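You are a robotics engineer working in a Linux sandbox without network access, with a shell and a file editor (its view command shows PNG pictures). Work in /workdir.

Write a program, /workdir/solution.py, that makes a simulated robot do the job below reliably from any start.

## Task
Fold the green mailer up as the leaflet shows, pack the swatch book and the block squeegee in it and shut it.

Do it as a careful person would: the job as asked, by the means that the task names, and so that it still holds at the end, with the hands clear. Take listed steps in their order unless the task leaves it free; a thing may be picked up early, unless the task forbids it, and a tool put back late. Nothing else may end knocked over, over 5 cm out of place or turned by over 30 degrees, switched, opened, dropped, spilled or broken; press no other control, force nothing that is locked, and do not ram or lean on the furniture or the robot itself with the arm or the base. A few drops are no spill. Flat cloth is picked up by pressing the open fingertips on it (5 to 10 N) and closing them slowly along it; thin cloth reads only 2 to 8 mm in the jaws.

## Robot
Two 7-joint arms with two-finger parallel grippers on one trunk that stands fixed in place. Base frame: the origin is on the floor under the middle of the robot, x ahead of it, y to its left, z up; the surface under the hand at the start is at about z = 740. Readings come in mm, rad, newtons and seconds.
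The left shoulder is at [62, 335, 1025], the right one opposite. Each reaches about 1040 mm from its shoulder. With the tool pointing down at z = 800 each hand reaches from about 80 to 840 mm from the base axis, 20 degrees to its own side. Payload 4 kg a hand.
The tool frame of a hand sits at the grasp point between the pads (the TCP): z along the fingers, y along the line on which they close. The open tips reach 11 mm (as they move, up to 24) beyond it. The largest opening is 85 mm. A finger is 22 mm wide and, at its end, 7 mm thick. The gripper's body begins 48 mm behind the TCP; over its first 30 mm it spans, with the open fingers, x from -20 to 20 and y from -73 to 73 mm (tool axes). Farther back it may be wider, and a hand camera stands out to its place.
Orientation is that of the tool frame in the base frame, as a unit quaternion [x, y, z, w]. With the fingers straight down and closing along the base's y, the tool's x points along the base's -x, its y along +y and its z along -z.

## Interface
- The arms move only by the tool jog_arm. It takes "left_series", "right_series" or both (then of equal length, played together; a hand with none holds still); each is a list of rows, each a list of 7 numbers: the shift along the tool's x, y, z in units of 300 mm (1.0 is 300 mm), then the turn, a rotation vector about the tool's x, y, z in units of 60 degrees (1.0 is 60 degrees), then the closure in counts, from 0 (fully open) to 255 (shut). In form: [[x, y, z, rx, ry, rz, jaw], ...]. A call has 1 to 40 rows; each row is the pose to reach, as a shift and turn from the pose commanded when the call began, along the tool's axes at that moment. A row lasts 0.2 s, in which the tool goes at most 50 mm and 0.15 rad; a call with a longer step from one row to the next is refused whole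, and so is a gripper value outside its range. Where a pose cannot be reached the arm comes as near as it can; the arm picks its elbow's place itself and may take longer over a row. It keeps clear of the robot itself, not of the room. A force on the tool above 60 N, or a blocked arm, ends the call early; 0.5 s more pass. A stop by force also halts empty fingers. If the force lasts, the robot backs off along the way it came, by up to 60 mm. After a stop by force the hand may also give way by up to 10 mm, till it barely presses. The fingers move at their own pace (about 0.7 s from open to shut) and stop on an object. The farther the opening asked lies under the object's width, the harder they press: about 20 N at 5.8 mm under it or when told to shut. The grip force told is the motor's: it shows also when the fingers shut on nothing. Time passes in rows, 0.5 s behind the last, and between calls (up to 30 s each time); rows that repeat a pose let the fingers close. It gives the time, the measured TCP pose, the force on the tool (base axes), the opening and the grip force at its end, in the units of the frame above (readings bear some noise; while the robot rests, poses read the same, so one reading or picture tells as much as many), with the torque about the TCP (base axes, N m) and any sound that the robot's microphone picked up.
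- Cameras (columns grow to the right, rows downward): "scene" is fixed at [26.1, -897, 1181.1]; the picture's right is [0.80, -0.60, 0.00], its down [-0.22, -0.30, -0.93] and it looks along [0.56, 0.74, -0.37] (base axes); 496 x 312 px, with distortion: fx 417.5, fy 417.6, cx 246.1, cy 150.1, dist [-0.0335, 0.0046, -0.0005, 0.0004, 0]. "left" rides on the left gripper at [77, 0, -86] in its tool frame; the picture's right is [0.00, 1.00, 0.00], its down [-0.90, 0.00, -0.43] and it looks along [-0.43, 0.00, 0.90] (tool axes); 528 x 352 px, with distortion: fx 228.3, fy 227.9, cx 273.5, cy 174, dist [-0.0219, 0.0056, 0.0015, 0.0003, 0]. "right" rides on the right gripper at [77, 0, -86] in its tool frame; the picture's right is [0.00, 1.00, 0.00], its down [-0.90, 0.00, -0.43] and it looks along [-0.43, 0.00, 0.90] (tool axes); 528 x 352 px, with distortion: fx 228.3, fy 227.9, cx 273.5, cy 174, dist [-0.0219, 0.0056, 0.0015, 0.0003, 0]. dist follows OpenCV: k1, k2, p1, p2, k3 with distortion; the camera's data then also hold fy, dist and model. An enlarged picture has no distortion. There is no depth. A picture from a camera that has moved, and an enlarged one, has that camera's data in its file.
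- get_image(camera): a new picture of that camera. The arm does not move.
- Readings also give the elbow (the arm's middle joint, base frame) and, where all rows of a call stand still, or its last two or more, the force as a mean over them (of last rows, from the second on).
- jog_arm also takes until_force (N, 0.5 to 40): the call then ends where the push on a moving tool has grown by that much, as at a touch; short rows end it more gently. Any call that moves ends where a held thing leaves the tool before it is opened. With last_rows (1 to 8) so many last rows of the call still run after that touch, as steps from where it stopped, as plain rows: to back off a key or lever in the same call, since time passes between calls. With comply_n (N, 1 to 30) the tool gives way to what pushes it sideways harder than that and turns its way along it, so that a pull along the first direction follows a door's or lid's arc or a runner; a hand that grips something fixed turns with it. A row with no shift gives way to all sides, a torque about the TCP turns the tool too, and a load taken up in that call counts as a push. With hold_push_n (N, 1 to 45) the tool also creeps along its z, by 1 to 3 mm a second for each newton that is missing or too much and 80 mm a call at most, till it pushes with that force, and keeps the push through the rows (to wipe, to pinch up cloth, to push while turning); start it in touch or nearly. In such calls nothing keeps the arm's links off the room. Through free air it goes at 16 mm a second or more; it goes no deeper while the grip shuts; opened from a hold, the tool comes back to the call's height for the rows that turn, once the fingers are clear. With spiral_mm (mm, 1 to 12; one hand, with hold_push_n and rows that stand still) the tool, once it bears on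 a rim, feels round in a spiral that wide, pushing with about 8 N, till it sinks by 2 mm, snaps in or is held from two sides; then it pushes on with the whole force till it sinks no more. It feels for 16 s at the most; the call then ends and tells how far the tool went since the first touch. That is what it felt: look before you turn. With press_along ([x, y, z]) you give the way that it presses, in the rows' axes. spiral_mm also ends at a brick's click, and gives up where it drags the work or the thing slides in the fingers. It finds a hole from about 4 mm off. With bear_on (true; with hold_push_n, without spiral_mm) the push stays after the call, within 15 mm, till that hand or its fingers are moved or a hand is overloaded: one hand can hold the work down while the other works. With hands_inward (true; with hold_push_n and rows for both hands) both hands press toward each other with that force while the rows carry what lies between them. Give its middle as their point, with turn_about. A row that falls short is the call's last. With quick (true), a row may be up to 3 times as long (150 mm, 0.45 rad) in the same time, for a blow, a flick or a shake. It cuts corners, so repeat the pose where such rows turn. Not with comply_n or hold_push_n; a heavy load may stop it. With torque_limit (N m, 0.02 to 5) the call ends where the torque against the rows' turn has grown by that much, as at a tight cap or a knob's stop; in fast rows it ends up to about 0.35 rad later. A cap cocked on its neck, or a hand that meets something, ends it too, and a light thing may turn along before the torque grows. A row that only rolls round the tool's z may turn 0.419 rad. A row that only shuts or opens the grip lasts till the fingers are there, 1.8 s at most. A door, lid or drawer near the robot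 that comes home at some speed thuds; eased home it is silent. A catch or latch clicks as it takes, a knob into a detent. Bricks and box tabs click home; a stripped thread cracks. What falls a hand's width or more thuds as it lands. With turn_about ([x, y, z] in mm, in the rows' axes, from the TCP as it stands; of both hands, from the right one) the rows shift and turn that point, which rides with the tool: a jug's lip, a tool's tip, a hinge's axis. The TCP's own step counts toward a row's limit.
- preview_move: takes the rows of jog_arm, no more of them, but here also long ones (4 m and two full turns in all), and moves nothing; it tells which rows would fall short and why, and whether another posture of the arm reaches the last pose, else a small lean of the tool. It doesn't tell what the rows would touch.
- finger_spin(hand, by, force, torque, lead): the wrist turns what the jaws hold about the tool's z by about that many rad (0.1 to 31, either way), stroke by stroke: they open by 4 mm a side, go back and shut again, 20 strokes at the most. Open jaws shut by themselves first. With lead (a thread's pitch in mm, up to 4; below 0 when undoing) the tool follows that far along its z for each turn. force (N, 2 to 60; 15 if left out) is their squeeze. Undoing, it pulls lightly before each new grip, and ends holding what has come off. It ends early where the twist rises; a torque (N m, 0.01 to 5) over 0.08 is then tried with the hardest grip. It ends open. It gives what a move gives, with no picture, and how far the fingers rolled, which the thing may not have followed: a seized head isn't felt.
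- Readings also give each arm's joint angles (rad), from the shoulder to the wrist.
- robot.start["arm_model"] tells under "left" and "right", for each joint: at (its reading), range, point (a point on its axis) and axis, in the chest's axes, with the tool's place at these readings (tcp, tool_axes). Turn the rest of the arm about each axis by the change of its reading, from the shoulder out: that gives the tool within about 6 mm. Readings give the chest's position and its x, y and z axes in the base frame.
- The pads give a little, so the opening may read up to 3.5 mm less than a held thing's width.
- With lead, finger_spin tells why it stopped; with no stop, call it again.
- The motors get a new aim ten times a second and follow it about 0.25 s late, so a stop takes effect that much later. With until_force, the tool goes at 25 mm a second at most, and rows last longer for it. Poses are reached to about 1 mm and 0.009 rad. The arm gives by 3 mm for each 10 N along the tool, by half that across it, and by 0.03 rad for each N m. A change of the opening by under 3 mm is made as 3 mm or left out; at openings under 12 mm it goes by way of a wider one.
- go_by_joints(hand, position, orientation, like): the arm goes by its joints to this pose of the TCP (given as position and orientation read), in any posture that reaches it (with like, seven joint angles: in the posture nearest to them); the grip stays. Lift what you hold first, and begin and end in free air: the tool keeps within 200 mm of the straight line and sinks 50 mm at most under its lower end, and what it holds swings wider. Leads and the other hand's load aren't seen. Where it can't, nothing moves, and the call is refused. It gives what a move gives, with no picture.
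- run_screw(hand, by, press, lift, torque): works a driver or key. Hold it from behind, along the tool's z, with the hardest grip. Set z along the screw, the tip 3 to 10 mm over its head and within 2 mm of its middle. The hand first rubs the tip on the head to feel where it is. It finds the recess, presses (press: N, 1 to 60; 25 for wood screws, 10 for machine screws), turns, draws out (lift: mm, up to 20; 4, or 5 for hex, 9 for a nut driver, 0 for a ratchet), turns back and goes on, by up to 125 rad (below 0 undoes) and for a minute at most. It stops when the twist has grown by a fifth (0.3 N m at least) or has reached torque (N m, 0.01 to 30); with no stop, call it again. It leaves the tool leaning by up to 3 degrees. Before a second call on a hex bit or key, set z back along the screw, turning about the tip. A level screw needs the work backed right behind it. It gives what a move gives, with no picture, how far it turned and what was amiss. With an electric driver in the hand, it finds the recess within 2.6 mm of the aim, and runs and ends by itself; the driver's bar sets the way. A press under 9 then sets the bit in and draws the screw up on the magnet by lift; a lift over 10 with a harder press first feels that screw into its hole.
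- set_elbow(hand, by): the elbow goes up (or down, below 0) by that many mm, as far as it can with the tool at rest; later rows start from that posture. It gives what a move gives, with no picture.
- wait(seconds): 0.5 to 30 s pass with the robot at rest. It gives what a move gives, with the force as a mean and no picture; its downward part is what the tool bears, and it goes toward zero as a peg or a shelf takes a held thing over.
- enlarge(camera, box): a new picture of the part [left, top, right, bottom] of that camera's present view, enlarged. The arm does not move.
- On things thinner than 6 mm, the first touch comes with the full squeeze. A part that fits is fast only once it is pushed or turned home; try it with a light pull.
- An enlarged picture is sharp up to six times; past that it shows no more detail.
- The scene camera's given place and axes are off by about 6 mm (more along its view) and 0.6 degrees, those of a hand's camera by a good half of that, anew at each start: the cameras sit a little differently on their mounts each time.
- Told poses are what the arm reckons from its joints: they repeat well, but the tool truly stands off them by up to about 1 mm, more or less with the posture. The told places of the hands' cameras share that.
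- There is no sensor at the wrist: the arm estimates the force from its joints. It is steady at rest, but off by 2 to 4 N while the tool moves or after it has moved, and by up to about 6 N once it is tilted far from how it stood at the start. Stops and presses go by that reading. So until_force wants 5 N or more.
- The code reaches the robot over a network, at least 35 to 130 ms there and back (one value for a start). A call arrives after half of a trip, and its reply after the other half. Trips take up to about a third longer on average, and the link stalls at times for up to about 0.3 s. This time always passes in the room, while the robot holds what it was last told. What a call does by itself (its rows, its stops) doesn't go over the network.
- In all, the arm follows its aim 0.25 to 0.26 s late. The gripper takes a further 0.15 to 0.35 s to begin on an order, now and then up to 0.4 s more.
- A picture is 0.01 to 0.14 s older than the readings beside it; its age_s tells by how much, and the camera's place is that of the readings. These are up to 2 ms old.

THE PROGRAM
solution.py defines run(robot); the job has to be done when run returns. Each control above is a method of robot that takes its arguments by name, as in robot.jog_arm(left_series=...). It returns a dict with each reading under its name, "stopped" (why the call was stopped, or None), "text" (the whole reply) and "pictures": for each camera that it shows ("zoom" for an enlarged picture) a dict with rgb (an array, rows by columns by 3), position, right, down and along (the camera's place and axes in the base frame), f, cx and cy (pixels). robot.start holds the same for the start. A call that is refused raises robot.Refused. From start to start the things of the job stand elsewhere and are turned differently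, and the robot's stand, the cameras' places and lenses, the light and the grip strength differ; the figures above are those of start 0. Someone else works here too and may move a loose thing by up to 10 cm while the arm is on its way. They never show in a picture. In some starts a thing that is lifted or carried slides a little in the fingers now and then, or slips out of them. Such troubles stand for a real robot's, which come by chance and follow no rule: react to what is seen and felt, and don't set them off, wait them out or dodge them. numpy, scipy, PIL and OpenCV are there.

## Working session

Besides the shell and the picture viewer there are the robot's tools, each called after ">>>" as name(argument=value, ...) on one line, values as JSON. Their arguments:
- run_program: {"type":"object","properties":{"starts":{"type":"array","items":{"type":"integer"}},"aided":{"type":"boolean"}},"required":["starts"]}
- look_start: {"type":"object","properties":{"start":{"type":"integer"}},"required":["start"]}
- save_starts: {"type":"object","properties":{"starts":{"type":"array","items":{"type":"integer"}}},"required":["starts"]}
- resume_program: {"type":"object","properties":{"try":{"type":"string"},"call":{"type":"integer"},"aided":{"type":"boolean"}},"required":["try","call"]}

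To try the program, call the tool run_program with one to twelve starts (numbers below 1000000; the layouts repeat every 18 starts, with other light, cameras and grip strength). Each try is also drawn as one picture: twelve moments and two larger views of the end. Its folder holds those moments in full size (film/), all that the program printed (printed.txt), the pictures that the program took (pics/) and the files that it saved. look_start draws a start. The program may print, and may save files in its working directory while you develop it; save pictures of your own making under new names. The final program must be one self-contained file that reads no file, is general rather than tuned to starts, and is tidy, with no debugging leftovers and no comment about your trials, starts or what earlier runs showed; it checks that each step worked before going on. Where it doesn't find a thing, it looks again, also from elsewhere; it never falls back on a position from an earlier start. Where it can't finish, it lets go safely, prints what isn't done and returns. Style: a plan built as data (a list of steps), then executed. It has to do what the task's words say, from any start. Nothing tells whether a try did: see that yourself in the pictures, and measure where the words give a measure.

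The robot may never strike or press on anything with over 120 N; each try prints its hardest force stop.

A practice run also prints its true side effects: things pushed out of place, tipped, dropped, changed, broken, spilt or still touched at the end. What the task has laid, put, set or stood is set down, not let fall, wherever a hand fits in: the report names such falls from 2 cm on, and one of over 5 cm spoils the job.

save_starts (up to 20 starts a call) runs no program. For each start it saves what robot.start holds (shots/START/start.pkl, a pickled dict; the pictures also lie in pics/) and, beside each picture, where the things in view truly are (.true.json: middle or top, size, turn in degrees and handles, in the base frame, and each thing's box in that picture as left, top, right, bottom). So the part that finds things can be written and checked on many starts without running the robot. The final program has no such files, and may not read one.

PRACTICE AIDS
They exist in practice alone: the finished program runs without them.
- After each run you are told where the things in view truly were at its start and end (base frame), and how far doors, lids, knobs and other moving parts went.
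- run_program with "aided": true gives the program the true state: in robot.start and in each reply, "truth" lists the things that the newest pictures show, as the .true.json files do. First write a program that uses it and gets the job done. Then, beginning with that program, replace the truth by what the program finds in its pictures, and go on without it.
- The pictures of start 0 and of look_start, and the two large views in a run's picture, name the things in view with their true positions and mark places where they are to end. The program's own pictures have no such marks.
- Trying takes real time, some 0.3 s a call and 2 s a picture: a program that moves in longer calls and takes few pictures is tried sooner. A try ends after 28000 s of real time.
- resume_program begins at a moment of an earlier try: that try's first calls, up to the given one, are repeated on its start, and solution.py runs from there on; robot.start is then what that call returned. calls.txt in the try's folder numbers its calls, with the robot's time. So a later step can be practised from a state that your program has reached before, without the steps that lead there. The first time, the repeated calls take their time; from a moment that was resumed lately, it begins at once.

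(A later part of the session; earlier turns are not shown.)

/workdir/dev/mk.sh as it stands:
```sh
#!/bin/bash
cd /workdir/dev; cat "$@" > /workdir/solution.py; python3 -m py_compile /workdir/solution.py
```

>>> run_program(starts=[7,8,10,11,12], aided=true)

```text
start 7: the program ran to its end; ended at 671 s after 343 calls; force stops 1, the hardest at 60 N; side effects: none; picture: runs/053_start7/film.png
truly, at the start (base frame, mm): green mailer middle [500.0, 95.0, 741.0], turned -171.0 degrees; swatch book middle [436.0, 377.0, 749.0], turned 168.0 degrees; green mailer inside top [500.0, 92.0, 743.0], turned -171.0 degrees; block squeegee middle [565.0, -274.0, 748.0], turned -142.0 degrees; green mailer front wall middle [487.0, 181.0, 741.0], turned to 0.0 degrees (shut 90.0, open 0.0); green mailer left front ear middle [600.0, 198.0, 741.0], turned to -0.0 degrees (shut 90.0, open 0.0); green mailer right lid wing middle [423.0, -92.0, 741.0], turned to 0.0 degrees (shut 90.0, open 0.0); green mailer lid middle [526.0, -75.0, 741.0], turned to -0.0 degrees (shut 90.0, open 0.0); green mailer tuck flap middle [539.0, -156.0, 741.0], turned to -0.0 degrees (shut 90.0, open 0.0); green mailer right back ear middle [399.0, -7.0, 741.0], turned to 0.0 degrees (shut 90.0, open 0.0); green mailer back wall middle [513.0, 9.0, 741.0], turned to -0.0 degrees (shut 90.0, open 0.0); green mailer right front ear middle [373.0, 163.0, 741.0], turned to -0.0 degrees (shut 90.0, open 0.0); green mailer left outer wall middle [622.0, 114.0, 741.0], turned to -0.0 degrees (shut 90.0, open 0.0); green mailer left lid wing middle [630.0, -60.0, 741.0], turned to 0.0 degrees (shut 90.0, open 0.0); green mailer right outer wall middle [377.0, 76.0, 741.0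], turned to -0.0 degrees (shut 90.0, open 0.0); green mailer left wall top middle [656.0, 120.0, 741.0], turned to 0.0 degrees (shut 90.0, open 0.0)
truly, at the end (base frame, mm): green mailer right wall top middle [423.0, -99.0, 802.0], turned to 92.5 degrees (shut 90.0, open 0.0); green mailer left wall top middle [424.0, 81.0, 802.0], turned to 92.2 degrees (shut 90.0, open 0.0); green mailer right outer wall middle [423.0, -102.0, 772.0], turned to 89.6 degrees (shut 90.0, open 0.0); green mailer right lid wing middle [424.0, -91.0, 778.0], turned to 89.0 degrees (shut 90.0, open 0.0); green mailer right inner wall middle [423.0, -95.0, 772.0], turned to 86.8 degrees (shut 90.0, open 0.0); green mailer left outer wall middle [424.0, 85.0, 772.0], turned to 89.6 degrees (shut 90.0, open 0.0); green mailer left lid wing middle [425.0, 72.0, 778.0], turned to 91.5 degrees (shut 90.0, open 0.0); green mailer left inner wall middle [424.0, 77.0, 772.0], turned to 87.2 degrees (shut 90.0, open 0.0); green mailer lid middle [424.0, -9.0, 800.0], turned to 91.4 degrees (shut 90.0, open 0.0); green mailer back wall middle [479.0, -9.0, 772.0], turned to 91.0 degrees (shut 90.0, open 0.0); green mailer front wall middle [366.0, -9.0, 772.0], turned to 89.4 degrees (shut 90.0, open 0.0); leaflet middle [812.0, -131.0, 873.0], turned -75.0 degrees
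truly, parts that move: green mailer front wall turns from 90 (shut) to 0 (open) degrees: 0 at the start, 0 to 157.3 on the way, 89.4 at the end; green mailer left front ear turns from 90 (shut) to 0 (open) degrees: -0 at the start, -65.3 to 172 on the way, 89.5 at the end; green mailer right lid wing turns from 90 (shut) to 0 (open) degrees: 0 at the start, -0.7 to 172 on the way, 89 at the end; green mailer lid turns from 90 (shut) to 0 (open) degrees: -0 at the start, -72.6 to 91.5 on the way, 91.4 at the end; green mailer tuck flap turns from 90 (shut) to 0 (open) degrees: -0 at the start, -22.6 to 123.6 on the way, 88.1 at the end; green mailer right back ear turns from 90 (shut) to 0 (open) degrees: 0 at the start, -77 to 172 on the way, 89.5 at the end; green mailer back wall turns from 90 (shut) to 0 (open) degrees: -0 at the start, -0.1 to 162.2 on the way, 91 at the end; green mailer right front ear turns from 90 (shut) to 0 (open) degrees: -0 at the start, -65.3 to 172 on the way, 89.5 at the end
lay the blank out: stopped in row 11 (right hand): the force on the tool passed its limit at 60 N (the readings are from after the stop); the commanded pose is now the measured one
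DONE

start 8: the program ran to its end; ended at 651 s after 339 calls; force stops 0; side effects: none; picture: runs/053_start8/film.png
truly, at the start (base frame, mm): green mailer middle [342.0, -21.0, 741.0], turned -90.0 degrees; swatch book middle [384.0, 346.0, 749.0], turned 43.0 degrees; green mailer inside top [346.0, -21.0, 743.0], turned -90.0 degrees; block squeegee middle [552.0, -261.0, 748.0], turned 166.0 degrees; green mailer left lid wing middle [515.0, 83.0, 741.0], turned to 0.0 degrees (shut 90.0, open 0.0); green mailer left back ear middle [427.0, 94.0, 741.0], turned to 0.0 degrees (shut 90.0, open 0.0); green mailer right lid wing middle [515.0, -125.0, 741.0], turned to 0.0 degrees (shut 90.0, open 0.0); green mailer right back ear middle [427.0, -136.0, 741.0], turned to 0.0 degrees (shut 90.0, open 0.0); green mailer left inner wall middle [341.0, 170.0, 741.0], turned to 0.0 degrees (shut 90.0, open 0.0); green mailer right inner wall middle [342.0, -212.0, 741.0], turned to 0.0 degrees (shut 90.0, open 0.0); green mailer left wall top middle [341.0, 137.0, 741.0], turned to 0.0 degrees (shut 90.0, open 0.0); green mailer right wall top middle [342.0, -179.0, 741.0], turned to 0.0 degrees (shut 90.0, open 0.0); green mailer right outer wall middle [342.0, -145.0, 741.0], turned to -0.0 degrees (shut 90.0, open 0.0); green mailer left outer wall middle [341.0, 103.0, 741.0], turned to -0.0 degrees (shut 90.0, open 0.0); green mailer lid middle [514.0, -21.0, 741.0], turned to -0.0 degrees (shut 90.0, open 0.0); green mailer back wall middle [429.0, -21.0, 741.0], turned to -0.0 degrees (shut 90.0, open 0.0)
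truly, at the end (base frame, mm): green mailer right wall top middle [475.0, -92.0, 802.0], turned to 93.0 degrees (shut 90.0, open 0.0); green mailer left wall top middle [471.0, 88.0, 802.0], turned to 91.5 degrees (shut 90.0, open 0.0); green mailer right outer wall middle [476.0, -96.0, 772.0], turned to 89.6 degrees (shut 90.0, open 0.0); green mailer left outer wall middle [471.0, 91.0, 772.0], turned to 89.6 degrees (shut 90.0, open 0.0); green mailer right lid wing middle [476.0, -85.0, 778.0], turned to 89.1 degrees (shut 90.0, open 0.0); green mailer right inner wall middle [475.0, -89.0, 772.0], turned to 86.3 degrees (shut 90.0, open 0.0); green mailer left lid wing middle [472.0, 79.0, 778.0], turned to 91.5 degrees (shut 90.0, open 0.0); green mailer left inner wall middle [471.0, 84.0, 772.0], turned to 87.8 degrees (shut 90.0, open 0.0); green mailer lid middle [474.0, -2.0, 800.0], turned to 91.5 degrees (shut 90.0, open 0.0); green mailer front wall middle [417.0, -4.0, 772.0], turned to 89.5 degrees (shut 90.0, open 0.0); green mailer back wall middle [529.0, -1.0, 772.0], turned to 90.9 degrees (shut 90.0, open 0.0); leaflet middle [823.0, 108.0, 873.0], turned -91.0 degrees
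truly, parts that move: green mailer left lid wing turns from 90 (shut) to 0 (open) degrees: 0 at the start, -0.6 to 172 on the way, 91.5 at the end; green mailer left back ear turns from 90 (shut) to 0 (open) degrees: 0 at the start, -78.2 to 172 on the way, 89.5 at the end; green mailer right lid wing turns from 90 (shut) to 0 (open) degrees: 0 at the start, -0.3 to 172 on the way, 89.1 at the end; green mailer right back ear turns from 90 (shut) to 0 (open) degrees: 0 at the start, -78.2 to 172 on the way, 89.5 at the end; green mailer left inner wall turns from 90 (shut) to 0 (open) degrees: 0 at the start, 0 to 107.2 on the way, 87.8 at the end; green mailer right inner wall turns from 90 (shut) to 0 (open) degrees: 0 at the start, 0 to 108.8 on the way, 86.3 at the end; green mailer left wall top turns from 90 (shut) to 0 (open) degrees: 0 at the start, -0.4 to 99 on the way, 91.5 at the end; green mailer right wall top turns from 90 (shut) to 0 (open) degrees: 0 at the start, 0 to 99.1 on the way, 93 at the end
pack the block squeegee: the block squeegee is not in the mailer
shut the lid: the lid stands at 51 degrees
DONE

start 10: the program ran to its end; ended at 603 s after 319 calls; force stops 0; side effects: none; picture: runs/053_start10/film.png
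truly, at the start (base frame, mm): green mailer middle [399.0, 21.0, 741.0], turned -124.0 degrees; swatch book middle [410.0, 265.0, 749.0], turned -144.0 degrees; green mailer inside top [402.0, 19.0, 743.0], turned -124.0 degrees; block squeegee middle [482.0, -297.0, 748.0], turned 146.0 degrees; green mailer left inner wall middle [505.0, 180.0, 741.0], turned to 0.0 degrees (shut 90.0, open 0.0); green mailer left wall top middle [487.0, 152.0, 741.0], turned to 0.0 degrees (shut 90.0, open 0.0); green mailer left outer wall middle [468.0, 124.0, 741.0], turned to -0.0 degrees (shut 90.0, open 0.0); green mailer left front ear middle [391.0, 164.0, 741.0], turned to -0.0 degrees (shut 90.0, open 0.0); green mailer right lid wing middle [484.0, -162.0, 741.0], turned to 0.0 degrees (shut 90.0, open 0.0); green mailer left back ear middle [534.0, 69.0, 741.0], turned to 0.0 degrees (shut 90.0, open 0.0); green mailer right back ear middle [406.0, -122.0, 741.0], turned to 0.0 degrees (shut 90.0, open 0.0); green mailer tuck flap middle [610.0, -121.0, 741.0], turned to -0.0 degrees (shut 90.0, open 0.0); green mailer lid middle [542.0, -75.0, 741.0], turned to -0.0 degrees (shut 90.0, open 0.0); green mailer left lid wing middle [601.0, 11.0, 741.0], turned to 0.0 degrees (shut 90.0, open 0.0); green mailer right inner wall middle [292.0, -138.0, 741.0], turned to 0.0 degrees (shut 90.0, open 0.0); green mailer right wall top middle [311.0, -110.0, 741.0], turned to 0.0 degrees (shut 90.0, open 0.0)
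truly, at the end (base frame, mm): green mailer right wall top middle [469.0, -93.0, 802.0], turned to 92.7 degrees (shut 90.0, open 0.0); green mailer left wall top middle [469.0, 87.0, 802.0], turned to 91.4 degrees (shut 90.0, open 0.0); green mailer right outer wall middle [469.0, -97.0, 772.0], turned to 89.6 degrees (shut 90.0, open 0.0); green mailer right lid wing middle [470.0, -85.0, 778.0], turned to 89.1 degrees (shut 90.0, open 0.0); green mailer left outer wall middle [469.0, 91.0, 772.0], turned to 89.6 degrees (shut 90.0, open 0.0); green mailer right inner wall middle [469.0, -89.0, 772.0], turned to 86.6 degrees (shut 90.0, open 0.0); green mailer left lid wing middle [470.0, 79.0, 778.0], turned to 91.0 degrees (shut 90.0, open 0.0); green mailer left inner wall middle [469.0, 83.0, 772.0], turned to 87.9 degrees (shut 90.0, open 0.0); green mailer lid middle [470.0, -3.0, 800.0], turned to 91.5 degrees (shut 90.0, open 0.0); green mailer back wall middle [525.0, -3.0, 772.0], turned to 90.9 degrees (shut 90.0, open 0.0); green mailer front wall middle [412.0, -3.0, 772.0], turned to 89.4 degrees (shut 90.0, open 0.0); leaflet middle [834.0, -49.0, 873.0], turned -81.0 degrees; ball of twine middle [845.0, 420.0, 775.0], turned -90.0 degrees
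truly, parts that move: green mailer left inner wall turns from 90 (shut) to 0 (open) degrees: 0 at the start, 0 to 109.7 on the way, 87.9 at the end; green mailer left wall top turns from 90 (shut) to 0 (open) degrees: 0 at the start, -0.4 to 99 on the way, 91.4 at the end; green mailer left outer wall turns from 90 (shut) to 0 (open) degrees: -0 at the start, -3 to 90.4 on the way, 89.6 at the end; green mailer left front ear turns from 90 (shut) to 0 (open) degrees: -0 at the start, -68 to 172 on the way, 89.5 at the end; green mailer right lid wing turns from 90 (shut) to 0 (open) degrees: 0 at the start, -0.5 to 172 on the way, 89.1 at the end; green mailer left back ear turns from 90 (shut) to 0 (open) degrees: 0 at the start, -76.3 to 172 on the way, 89.5 at the end; green mailer right back ear turns from 90 (shut) to 0 (open) degrees: 0 at the start, -76.3 to 172 on the way, 89.5 at the end; green mailer tuck flap turns from 90 (shut) to 0 (open) degrees: -0 at the start, -21.9 to 125.5 on the way, 88.1 at the end
DONE

start 11: the program ran to its end; ended at 604 s after 318 calls; force stops 0; side effects: none; picture: runs/053_start11/film.png
truly, at the start (base frame, mm): green mailer middle [447.0, 11.0, 741.0], turned -95.0 degrees; swatch book middle [493.0, 353.0, 749.0], turned 81.0 degrees; green mailer inside top [451.0, 11.0, 743.0], turned -95.0 degrees; block squeegee middle [669.0, -388.0, 748.0], turned 161.0 degrees; green mailer left inner wall middle [465.0, 201.0, 741.0], turned to 0.0 degrees (shut 90.0, open 0.0); green mailer left wall top middle [462.0, 168.0, 741.0], turned to 0.0 degrees (shut 90.0, open 0.0); green mailer left outer wall middle [458.0, 134.0, 741.0], turned to -0.0 degrees (shut 90.0, open 0.0); green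 mailer left back ear middle [543.0, 117.0, 741.0], turned to 0.0 degrees (shut 90.0, open 0.0); green mailer left front ear middle [372.0, 133.0, 741.0], turned to -0.0 degrees (shut 90.0, open 0.0); green mailer right back ear middle [521.0, -112.0, 741.0], turned to 0.0 degrees (shut 90.0, open 0.0); green mailer right inner wall middle [428.0, -179.0, 741.0], turned to 0.0 degrees (shut 90.0, open 0.0); green mailer left lid wing middle [629.0, 98.0, 741.0], turned to 0.0 degrees (shut 90.0, open 0.0); green mailer right wall top middle [432.0, -146.0, 741.0], turned to 0.0 degrees (shut 90.0, open 0.0); green mailer right outer wall middle [435.0, -113.0, 741.0], turned to -0.0 degrees (shut 90.0, open 0.0); green mailer right lid wing middle [609.0, -110.0, 741.0], turned to 0.0 degrees (shut 90.0, open 0.0); green mailer back wall middle [533.0, 3.0, 741.0], turned to -0.0 degrees (shut 90.0, open 0.0)
truly, at the end (base frame, mm): green mailer right wall top middle [465.0, -96.0, 802.0], turned to 92.7 degrees (shut 90.0, open 0.0); green mailer left wall top middle [466.0, 84.0, 802.0], turned to 92.1 degrees (shut 90.0, open 0.0); green mailer right outer wall middle [465.0, -100.0, 772.0], turned to 89.6 degrees (shut 90.0, open 0.0); green mailer right lid wing middle [466.0, -89.0, 778.0], turned to 89.1 degrees (shut 90.0, open 0.0); green mailer right inner wall middle [465.0, -93.0, 772.0], turned to 86.6 degrees (shut 90.0, open 0.0); green mailer left outer wall middle [466.0, 87.0, 772.0], turned to 89.6 degrees (shut 90.0, open 0.0); green mailer left lid wing middle [467.0, 75.0, 778.0], turned to 91.4 degrees (shut 90.0, open 0.0); green mailer left inner wall middle [466.0, 80.0, 772.0], turned to 87.3 degrees (shut 90.0, open 0.0); green mailer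 lid middle [466.0, -6.0, 800.0], turned to 91.5 degrees (shut 90.0, open 0.0); green mailer back wall middle [521.0, -6.0, 772.0], turned to 90.9 degrees (shut 90.0, open 0.0); green mailer front wall middle [409.0, -6.0, 772.0], turned to 89.4 degrees (shut 90.0, open 0.0); leaflet middle [824.0, -46.0, 873.0], turned -95.0 degrees
truly, parts that move: green mailer left inner wall turns from 90 (shut) to 0 (open) degrees: 0 at the start, -0.1 to 109.1 on the way, 87.3 at the end; green mailer left wall top turns from 90 (shut) to 0 (open) degrees: 0 at the start, -0.3 to 99 on the way, 92.1 at the end; green mailer left outer wall turns from 90 (shut) to 0 (open) degrees: -0 at the start, -2.1 to 90.4 on the way, 89.6 at the end; green mailer left back ear turns from 90 (shut) to 0 (open) degrees: 0 at the start, -76.1 to 172 on the way, 89.5 at the end; green mailer left front ear turns from 90 (shut) to 0 (open) degrees: -0 at the start, -71.1 to 172 on the way, 89.5 at the end; green mailer right back ear turns from 90 (shut) to 0 (open) degrees: 0 at the start, -76.1 to 172 on the way, 89.5 at the end; green mailer right inner wall turns from 90 (shut) to 0 (open) degrees: 0 at the start, 0 to 108.8 on the way, 86.6 at the end; green mailer left lid wing turns from 90 (shut) to 0 (open) degrees: 0 at the start, -0.6 to 172 on the way, 91.4 at the end
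DONE

start 12: the program ran to its end; ended at 618 s after 311 calls; force stops 0; side effects: none; picture: runs/053_start12/film.png
truly, at the start (base frame, mm): green mailer middle [382.0, 126.0, 741.0], turned -105.0 degrees; swatch book middle [371.0, 424.0, 749.0], turned -172.0 degrees; green mailer inside top [386.0, 125.0, 743.0], turned -105.0 degrees; block squeegee middle [481.0, -176.0, 748.0], turned 90.0 degrees; green mailer right back ear middle [434.0, -8.0, 741.0], turned to 0.0 degrees (shut 90.0, open 0.0); green mailer right lid wing middle [522.0, -21.0, 741.0], turned to 0.0 degrees (shut 90.0, open 0.0); green mailer right wall top middle [340.0, -26.0, 741.0], turned to 0.0 degrees (shut 90.0, open 0.0); green mailer right inner wall middle [332.0, -58.0, 741.0], turned to 0.0 degrees (shut 90.0, open 0.0); green mailer right outer wall middle [349.0, 6.0, 741.0], turned to -0.0 degrees (shut 90.0, open 0.0); green mailer left inner wall middle [433.0, 310.0, 741.0], turned to 0.0 degrees (shut 90.0, open 0.0); green mailer left wall top middle [424.0, 278.0, 741.0], turned to 0.0 degrees (shut 90.0, open 0.0); green mailer left outer wall middle [415.0, 245.0, 741.0], turned to -0.0 degrees (shut 90.0, open 0.0); green mailer back wall middle [466.0, 103.0, 741.0], turned to -0.0 degrees (shut 90.0, open 0.0); green mailer lid middle [549.0, 80.0, 741.0], turned to -0.0 degrees (shut 90.0, open 0.0); green mailer left back ear middle [496.0, 214.0, 741.0], turned to 0.0 degrees (shut 90.0, open 0.0); green mailer left front ear middle [330.0, 259.0, 741.0], turned to -0.0 degrees (shut 90.0, open 0.0)
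truly, at the end (base frame, mm): green mailer right wall top middle [473.0, -93.0, 802.0], turned to 92.4 degrees (shut 90.0, open 0.0); green mailer left wall top middle [474.0, 87.0, 802.0], turned to 91.9 degrees (shut 90.0, open 0.0); green mailer right outer wall middle [473.0, -97.0, 772.0], turned to 89.6 degrees (shut 90.0, open 0.0); green mailer right lid wing middle [474.0, -86.0, 778.0], turned to 89.1 degrees (shut 90.0, open 0.0); green mailer right inner wall middle [473.0, -90.0, 772.0], turned to 86.9 degrees (shut 90.0, open 0.0); green mailer left outer wall middle [474.0, 90.0, 772.0], turned to 89.6 degrees (shut 90.0, open 0.0); green mailer left lid wing middle [475.0, 78.0, 778.0], turned to 91.4 degrees (shut 90.0, open 0.0); green mailer left inner wall middle [474.0, 83.0, 772.0], turned to 87.4 degrees (shut 90.0, open 0.0); green mailer lid middle [474.0, -3.0, 800.0], turned to 91.4 degrees (shut 90.0, open 0.0); green mailer front wall middle [417.0, -3.0, 772.0], turned to 89.4 degrees (shut 90.0, open 0.0); green mailer back wall middle [530.0, -4.0, 772.0], turned to 91.0 degrees (shut 90.0, open 0.0); leaflet middle [814.0, 15.0, 873.0], turned -80.0 degrees
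truly, parts that move: green mailer right back ear turns from 90 (shut) to 0 (open) degrees: 0 at the start, -78.6 to 172 on the way, 89.5 at the end; green mailer right lid wing turns from 90 (shut) to 0 (open) degrees: 0 at the start, -0.3 to 172 on the way, 89.1 at the end; green mailer right wall top turns from 90 (shut) to 0 (open) degrees: 0 at the start, -0.2 to 98.8 on the way, 92.4 at the end; green mailer right inner wall turns from 90 (shut) to 0 (open) degrees: 0 at the start, 0 to 109.5 on the way, 86.9 at the end; green mailer right outer wall turns from 90 (shut) to 0 (open) degrees: -0 at the start, -0 to 90.4 on the way, 89.6 at the end; green mailer left inner wall turns from 90 (shut) to 0 (open) degrees: 0 at the start, 0 to 109.5 on the way, 87.4 at the end; green mailer left wall top turns from 90 (shut) to 0 (open) degrees: 0 at the start, -0.4 to 97.8 on the way, 91.9 at the end; green mailer left outer wall turns from 90 (shut) to 0 (open) degrees: -0 at the start, -5.4 to 90.4 on the way, 89.6 at the end
DONE
```

```bash
cd /workdir; ls; ls src; wc -l src/*.py; cat src/mk.sh; ls runs | tail -20
```

```text
__pycache__
dev
geo.py
pics
runs
shots
solution.py
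src
start0
summ.py
a_base.py
b_model.py
c_vision.py
d_arms.py
e_steps.py
f_plan.py
mk.sh
sub.py
t_ev.py
t_mock.py
t_off.py
z_dev.py
   86 src/a_base.py
  122 src/b_model.py
  185 src/c_vision.py
  183 src/d_arms.py
  574 src/e_steps.py
   71 src/f_plan.py
    6 src/sub.py
   13 src/t_ev.py
   62 src/t_mock.py
   18 src/t_off.py
   74 src/z_dev.py
 1394 total
#!/bin/bash
# mk.sh            final build;  mk.sh dev [stop] [run call]   dev build, optionally resuming
cd /workdir/src; cat a_base.py b_model.py c_vision.py d_arms.py e_steps.py f_plan.py > ../solution.py
if [ "$1" = dev ]; then cat z_dev.py >> ../solution.py; echo "STOP = ${2:-99}" >> ../solution.py
  if [ -n "$3" ]; then echo "STATE = json.loads('''$(grep -h "^STATE.*\"call\": $4," ../runs/$3*/log.txt | tail -1 | cut -c7-)''')" >> ../solution.py; fi
  [ -f x_try.py ] && cat x_try.py >> ../solution.py
fi
python3 -m py_compile ../solution.py && wc -l ../solution.py
047_start4
047_start9
048_start0
049_start0
050_start0
051_start1
051_start2
051_start3
051_start4
051_start5
051_start6
052_start1
052_start3
052_start4
052_start5
053_start10
053_start11
053_start12
053_start7
053_start8
```

```bash
cd /workdir/src; cat a_base.py b_model.py
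```

```text
"""Folds the green mailer, packs the swatch book and the block squeegee in it and shuts it.

Lengths are in mm, angles in degrees.  The mailer's frame has its origin on the table under the
middle of the base, u along the long side, v toward the lid and z up.  A side is RIGHT or LEFT;
it names a hand and also the end of the mailer (u = side * ...) at which that hand works.
"""
import re
from collections import namedtuple

import cv2
import numpy as np
from scipy.spatial.transform import Rotation

RIGHT, LEFT = 1, -1
SIDES = (RIGHT, LEFT)
HAND = {RIGHT: "right", LEFT: "left"}
TABLE = 740.0
X, Y, Z = np.eye(3)
OPEN, SHUT = 85.0, 0.0


class Fault(Exception):
    """A step cannot go on as planned."""


# ---------------------------------------------------------------- geometry

Pose = namedtuple("Pose", "position axes width")


def vec(*values):
    return np.array(values, float)


def cos_sin(angle):
    return np.cos(np.radians(angle)), np.sin(np.radians(angle))


def wrap(angle, period=360):
    return (angle + period / 2) % period - period / 2


def turn(axis, angle):
    return cv2.Rodrigues(axis * np.radians(angle))[0]


def aim(toward, lean, camera):
    """Tool axes: the wrist leans toward one azimuth and the camera stands out toward another."""
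    return turn(Z, toward) @ turn(Y, lean) @ turn(Z, camera - toward) @ np.diag([1.0, -1.0, -1.0])


def from_side(side, lean):
    """Tool axes, in the mailer's frame, for a hand that comes in over its own end, camera on top."""
    return aim(90 - 90 * side, lean, 90 + 90 * side)


def finger_reach(width):
    """How far the fingertips stand beyond the TCP at this opening."""
    return np.sqrt(57.5 ** 2 - (width / 2 - 5.7) ** 2) - 33


def tips_at(point, axes, width=SHUT, edge=(0, 0)):
    """The pose that puts the fingertips' middle, or a place beside it (tool x, y), on a point."""
    return Pose(point - axes @ vec(*edge, finger_reach(width)), axes, width)


def shifted(pose, by):
    return pose._replace(position=pose.position + by)


def opened(pose, width):
    return pose._replace(width=width)


def grid(*axes):
    return np.stack(np.meshgrid(*axes, indexing="ij"), -1).reshape(-1, len(axes)).astype(float)


def placed(points, places):
    """Base-frame points of a thing that stands on the table at each of these (x, y, yaw)."""
    x, y, yaw = np.asarray(places, float).T[..., None]
    cos, sin = cos_sin(yaw)
    u, v, z = np.asarray(points, float).T
    return np.stack([x + u * cos - v * sin, y + u * sin + v * cos, TABLE + z + 0 * x], -1)


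# ---------------------------------------------------------------- the things

CARD = 3.0
HUB = vec(0, 45, 0)  # middle of the flat blank
BLANK_RADIUS = 241
LID_HINGE = vec(0, 56.8, 62.7)
LID_LENGTH = 109.5

Panel = namedtuple("Panel", "parent hinge axis outline")


def cut_panels():
    """The blank's panels, parents first, with their hinges and outlines as they lie flat."""
    def across(parent, hinge, way, half):
        return Panel(parent, vec(0, hinge, 0), way * X, half + [(-u, v) for u, v in half[::-1]])

    panels = {
        "base": across(None, 0, 1, [(93.3, -56.5), (93.3, 56.5)]),
        "front wall": across("base", -56.5, -1, [(89.9, -56.5), (89.9, -116.5)]),
        "back wall": across("base", 56.5, 1, [(89.9, 56.5), (89.9, 117.7)]),
        "lid": across("back wall", 117.7, 1, [(82, 117.7), (82, 227.2)]),
        "flap": across("lid", 227.2, 1, [(80, 227.2), (80, 262), (74, 275), (61, 281)]),
    }
    ear = [(89.9, 59), (136, 59), (140.5, 63), (140.5, 100), (117, 113), (89.9, 114.5)]
    wing = [(82, 119), (91, 121), (100, 126), (115, 140), (131.5, 165), (131.5, 201), (82, 218)]
    for side, hand in HAND.items():
        for name, parent, outline in (
                ("front ear", "front wall", [(u, -v) for u, v in ear]),
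                ("back ear", "back wall", ear),
                ("wing", "lid", wing),
                ("outer wall", "base", [(93.3, -57), (154.3, -57), (154.3, 57), (93.3, 57)]),
                ("wall top", f"{hand} outer wall", [(154.3, -54), (161.2, -54), (161.2, 54), (154.3, 54)]),
                ("inner wall", f"{hand} wall top", [(161.2, -53), (218.5, -50), (218.5, 50), (161.2, 53)])):
            hinge = vec(side * outline[0][0], 0, 0)
            panels[f"{hand} {name}"] = Panel(parent, hinge, -side * Y, [(side * u, v) for u, v in outline])
    return {name: panel._replace(outline=np.float32(panel.outline)) for name, panel in panels.items()}


PANELS = cut_panels()


def rim_samples():
    """Points along all panels' outlines: their panel's number, their place and the outline's direction."""
    rows = []
    for number, panel in enumerate(PANELS.values()):
        for a, b in zip(panel.outline, np.roll(panel.outline, -1, 0)):
            length = np.linalg.norm(b - a)
            count = int(length // 7)
            rows += [(number, *(a + (b - a) * (i + 0.5) / count), 0, *(b - a) / length, 0) for i in range(count)]
    rows = np.array(rows)
    return rows[:, 0].astype(int), rows[:, 1:4], rows[:, 4:]


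RIM_PANEL, RIM_POINT, RIM_WAY = rim_samples()


class Mailer:
    """The mailer's place (x, y, yaw) and the angles of the creases that are not flat."""

    def __init__(self, place, angles=()):
        self.place, self.angles = vec(*place), dict(angles)

    def moved(self, place):
        return Mailer(place, self.angles)

    def bent(self, angles):
        return Mailer(self.place, {**self.angles, **angles})

    def angle(self, name):
        return self.angles.get(name, 0.0)

    def at(self, point):
        return placed([point], self.place)[0]

    def tips(self, point, axes, width=SHUT, edge=(0, 0)):
        """As tips_at, with the point and the axes given in the mailer's frame."""
        return tips_at(self.at(point), turn(Z, self.place[2]) @ axes, width, edge)

    def lowest_tip(self, point, axes, width=SHUT):
        """As tips, for the lowest edge of leaning fingertips."""
        rising = np.clip(axes[2, :2] * 20, -1, 1)
        return self.tips(point, axes, width, -rising * vec(11, 5.5 if width == SHUT else 0))

    def frames(self):
        """For each panel, the turn and the shift that carry its flat outline into the base frame."""
        frames = {"base": (turn(Z, self.place[2]), self.at((0, 0, CARD / 2)))}
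        for name, panel in list(PANELS.items())[1:]:
            axes, origin = frames[panel.parent]
            folded = axes @ turn(panel.axis, self.angle(name))
            frames[name] = folded, origin + (axes - folded) @ panel.hinge
        return [np.array(part) for part in zip(*frames.values())]

    def surface(self, spacing):
        """Points spread over all panels, in the mailer's frame."""
        flat = grid(np.arange(-210, 220, spacing), np.arange(-110, 280, spacing), [0])
        points = []
        for panel, axes, origin in zip(PANELS.values(), *self.moved((0, 0, 0)).frames()):
            inside = [cv2.pointPolygonTest(panel.outline, (u, v), False) > 0 for u, v, _ in flat]
            points.append(flat[inside] @ axes.T + origin - TABLE * Z)
        return np.vstack(points)


def patch(length, low, high, z):
    return grid(np.linspace(-length / 2, length / 2, 9), np.linspace(low, high, 4), [z])


def border(length, width, z):
    return np.vstack([grid(np.linspace(-length / 2, length / 2, 7), [-width / 2, width / 2], [z]),
                      grid([-length / 2, length / 2], [-width / 4, 0, width / 4], [z])])


# looks: each kind of evidence with the points where it is expected; floor: the height it lies at when packed
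Item = namedtuple("Item", "name side length width looks floor")
ITEM_HEIGHT = 17.0
BOOK = Item("swatch book", LEFT, 120, 42,
            {"book": patch(112, -18, 18, ITEM_HEIGHT),
             "beside book": np.vstack([border(130, 52, ITEM_HEIGHT), border(160, 82, 0)])}, CARD)
SQUEEGEE = Item("block squeegee", RIGHT, 100, 50,
                {"block": patch(94, -22, 4, ITEM_HEIGHT), "blade": patch(94, 12, 22, 10)}, CARD + ITEM_HEIGHT)
ITEMS = (BOOK, SQUEEGEE)
```

```bash
cd /workdir/src; cat c_vision.py
```

```text
# ---------------------------------------------------------------- seeing

MOUNT_SPREAD = vec(4, 4, 4, 0.008, 0.008, 0.008)  # how far a camera may sit off its given place (mm, rad)


class View:
    """One picture of a hand's camera, with what each pixel's colour speaks for or against."""

    def __init__(self, picture, mount):
        self.mount = mount
        self.position = vec(*picture["position"])
        self.axes = np.array([picture["right"], picture["down"], picture["along"]], float)
        self.focus = vec(picture["f"], picture.get("fy", picture["f"]))
        self.centre = vec(picture["cx"], picture["cy"])
        lens = np.diag([*self.focus, 1.0])
        lens[:2, 2] = self.centre
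        rgb = cv2.undistort(np.ascontiguousarray(picture["rgb"]), lens, vec(*picture.get("dist", [0] * 5)))
        rgb = cv2.GaussianBlur(np.float32(rgb), (0, 0), 0.7)
        self.greenness = rgb[..., 1] - rgb[..., 0]
        self.evidence = self.read_colours(rgb)

    @staticmethod
    def read_colours(rgb):
        red, green, blue = np.log(rgb + 10).transpose(2, 0, 1)
        warmth = red - blue
        card = (green - red > 0.13) & (green - blue > 0.05) & (warmth < 0.2) & (rgb[..., 1] - rgb[..., 0] > 7)
        warm = (warmth > 0.35) & (red - green > 0.08) & (green - blue > 0.15)
        wood_warmth, wood_redness, wood_level = (
            np.median(layer[warm]) if warm.any() else np.inf for layer in (warmth, red - green, green))
        orange = warm * np.clip((red - green - wood_redness - 0.04) / 0.12, -0.5, 1)
        wood = warm & (orange < 1) & (warmth > wood_warmth - 0.22)
        pale = (green > wood_level) & (red - green < 0.13) & (green - blue > -0.15) & ~card & ~wood
        bluish = (blue - green > 0.25) & (blue - red > 0.35)
        card, wood, pale, orange, bluish = (
            cv2.GaussianBlur(np.float32(layer), (0, 0), 1.0) for layer in (card, wood, pale, orange, bluish))
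        return {"card": card - wood - 0.5 * pale, "table": card + wood, "pale": pale, "wood": wood,
                "book": pale - wood - card, "beside book": 0.3 * (wood + card) - 2 * pale,
                "block": 0.6 * orange - card - bluish, "blade": 2 * bluish - 0.6, "in view": np.ones_like(card)}

    def camera(self):
        """The camera's true place and axes: the given ones, set right by its mount's error."""
        return self.position + self.mount[:3] @ self.axes, cv2.Rodrigues(self.mount[3:])[0] @ self.axes

    def project(self, points):
        position, axes = self.camera()
        seen = (points - position) @ axes.T
        return seen[..., :2] / np.maximum(seen[..., 2:], 1) * self.focus + self.centre

    def sample(self, kind, points):
        """The evidence of this kind where the points appear; 0 outside the picture."""
        return pick(self.evidence[kind], self.project(points))

    def silhouette(self, frames):
        """The pixels that a mailer with these panel frames would cover."""
        mask = np.zeros(self.greenness.shape, np.uint8)
        for panel, axes, origin in zip(PANELS.values(), *frames):
            face = np.sign((self.camera()[0] - origin) @ axes[:, 2]) * CARD / 2
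            pixels = self.project(panel.outline @ axes[:, :2].T + face * axes[:, 2] + origin)
            cv2.fillPoly(mask, [np.int32(np.clip(pixels, -4000, 4000) * 8)], 1, shift=3)
        return mask


def pick(image, pixels):
    """The image's values at rows of pixels, between pixels too."""
    pixels = np.float32(np.clip(np.atleast_3d(pixels.T).T, -9, 9999))
    return np.vstack([cv2.remap(image, part, None, cv2.INTER_LINEAR)
                      for part in np.array_split(pixels, len(pixels) // 30000 + 1)])


def search(views, looks, around, span, step):
    """The place (x, y, yaw) within a span that the pictures speak for most, and the share that does."""
    best, span, step = vec(*around), vec(*span), vec(*step)
    for _ in range(4):
        places = best + grid(*(np.arange(-(s // d), s // d + 1) * d for s, d in zip(span, step)))
        scores = np.hstack([
            [sum(view.sample(kind, placed(points, part)).sum(1) for kind, points in looks.items())
             for view in views]
            for part in np.array_split(places, len(places) // 3000 + 1)])
        winner = scores.sum(0).argmax()
        best, span, step = places[winner], step * 1.01, step / 3
    return best, scores[:, winner].max() / sum(len(points) for points in looks.values())


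def match_rim(view, box, reach):
    """Pairs the points of the mailer's outline with the green's edge, up to `reach` pixels away."""
    frames = box.frames()
    axes, origins = (part[RIM_PANEL] for part in frames)
    facing = np.sign(((view.camera()[0] - origins) * axes[:, :, 2]).sum(1))
    points = RIM_POINT + np.outer(facing * CARD / 2, Z)
    pixels, ahead = (view.project(np.einsum("nij,nj->ni", axes, p) + origins) for p in (points, points + RIM_WAY))
    normals = (ahead - pixels) @ [[0, 1], [-1, 0]]
    normals /= np.linalg.norm(normals, axis=1, keepdims=True) + 1e-9
    mask = np.float32(view.silhouette(frames))
    sides = pick(mask, pixels[:, None] + normals[:, None] * vec(-3, 3)[:, None])
    normals *= np.sign(sides[:, :1] - sides[:, 1:])
    offsets = np.arange(-reach - 3, reach + 3.1, 0.5)
    lines = pixels[:, None] + normals[:, None] * offsets[:, None]
    greenness, card = pick(view.greenness, lines), pick(view.evidence["card"], lines)
    fall = (card[:, :-12] > 0.6) * (card[:, 12:] < -0.3) * (greenness[:, 4:-8] - greenness[:, 8:-4])
    rows, steepest = np.arange(len(fall)), fall.argmax(1)
    window = steepest[:, None] + np.arange(13)
    profile = np.maximum(greenness[rows[:, None], window], 0)
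    level = np.maximum(profile[:, :3].mean(1, keepdims=True), 1)
    found = offsets[steepest] + 0.5 * np.minimum(profile / level, 1).sum(1) - 0.25
    good = (abs(sides[:, 0] - sides[:, 1]) > 0.9) & (fall[rows, steepest] > 6)
    return RIM_PANEL[good], points[good], normals[good], ((pixels * normals).sum(1) + found)[good]


def fit_outline(views, box, mounts=()):
    """Fits the mailer's place and folded creases, and the mounts given, to the green's edge."""
    names = list(box.angles)
    start = np.hstack([box.place, [box.angles[name] for name in names], *mounts])
    prior = np.hstack([start[:3 + len(names)], np.zeros(6 * len(mounts))])
    spread = np.hstack([[30, 30, 10], np.full(len(names), 3.0), *[MOUNT_SPREAD] * len(mounts)])

    def unpack(values):
        for mount, part in zip(mounts, values[3 + len(names):].reshape(-1, 6)):
            mount[:] = part
        return Mailer(values[:3], zip(names, values[3:]))

    def misses(values):
        axes, origins = unpack(values).frames()
        return np.hstack([
            (view.project(np.einsum("nij,nj->ni", axes[panels], points) + origins[panels]) * normals).sum(1) - found
            for view, (panels, points, normals, found) in zip(views, matches)])

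    values = start
    for reach in (9, 6, 4, 3, 2, 2):
        matches = [match_rim(view, unpack(values), reach) for view in views]
        for _ in range(2):
            miss = misses(values)
            slopes = np.array([(misses(values + nudge) - miss) * 100 for nudge in np.diag(spread / 100)]).T
            weighted = slopes.T / (1 + (miss * 3 / reach) ** 2)
            values = values - spread * np.linalg.solve(weighted @ slopes + np.eye(len(values)),
                                                       weighted @ miss + (values - prior) / spread)
    miss = misses(values)
    return unpack(values), int((abs(miss) < 1.2).sum())


def coverage(views, box):
    """How much green, less bare table, a mailer like this would cover."""
    frames = box.frames()
    return sum((view.evidence["card"] * view.silhouette(frames)).sum() for view in views)


def scan_creases(views, box, names):
    """Tries each named crease at all angles and keeps the best, or the expected one where all look alike."""
    expected = box
    for name in list(names) * 2:
        trials = [box.bent({name: angle}) for angle in expected.angle(name) + np.arange(-132, 100, 6)
                  if -50 < angle < 115]
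        box = max(trials, key=lambda t: coverage(views, t) - 1.5 * abs(t.angle(name) - expected.angle(name)))
    return box


def misfit(views, box):
    """The share by which the green in and around the mailer's silhouette differs from it."""
    frames, wrong, area = box.frames(), 0, 1
    for view in views:
        mask, card = view.silhouette(frames), view.evidence["card"]
        near = cv2.dilate(mask, np.ones((25, 25), np.uint8))
        wrong += (view.evidence["wood"] * mask).sum() + (card > 0.5)[near > mask].sum()
        area += (card > 0.5)[mask > 0].sum()
    return wrong / area


def find_item(views, item, around, span, floor=0.0):
    """The item's place (x, y, yaw) within a span, lying at this height, or None."""
    looks = {kind: points + floor * Z for kind, points in item.looks.items()}
    place, share = search(views, looks, (*around[:2], 0), (*span, 90 if item is BOOK else 180), (12, 12, 15))
    return place if share > 0.35 else None


def table_limits(views, box, book):
    """The x of the table's front edge, and the points where something pale stands on it behind the mailer."""
    xs, ys = np.arange(120, 1000, 4.0), np.arange(-320, 321, 8.0)
    points = grid(xs, ys, [TABLE]).reshape(len(xs), len(ys), 3)
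    table, pale, seen = (np.max([view.sample(kind, points) for view in views], 0) > 0.6
                         for kind in ("table", "pale", "in view"))
    edge = xs[(xs < box.place[0]) & (table.sum(1) < 0.6 * seen.sum(1))].max(initial=xs[0]) + 4
    on_book = (abs((points[..., :2] - book[:2]) @ turn(Z, book[2])[:2, :2]) < vec(85, 45)).all(-1)
    blocked = np.uint8(pale & ~table & ~on_book & (points[..., 0] > box.place[0]))
    return edge, points[cv2.morphologyEx(blocked, cv2.MORPH_OPEN, np.ones((2, 3), np.uint8)) > 0][:, :2]
```

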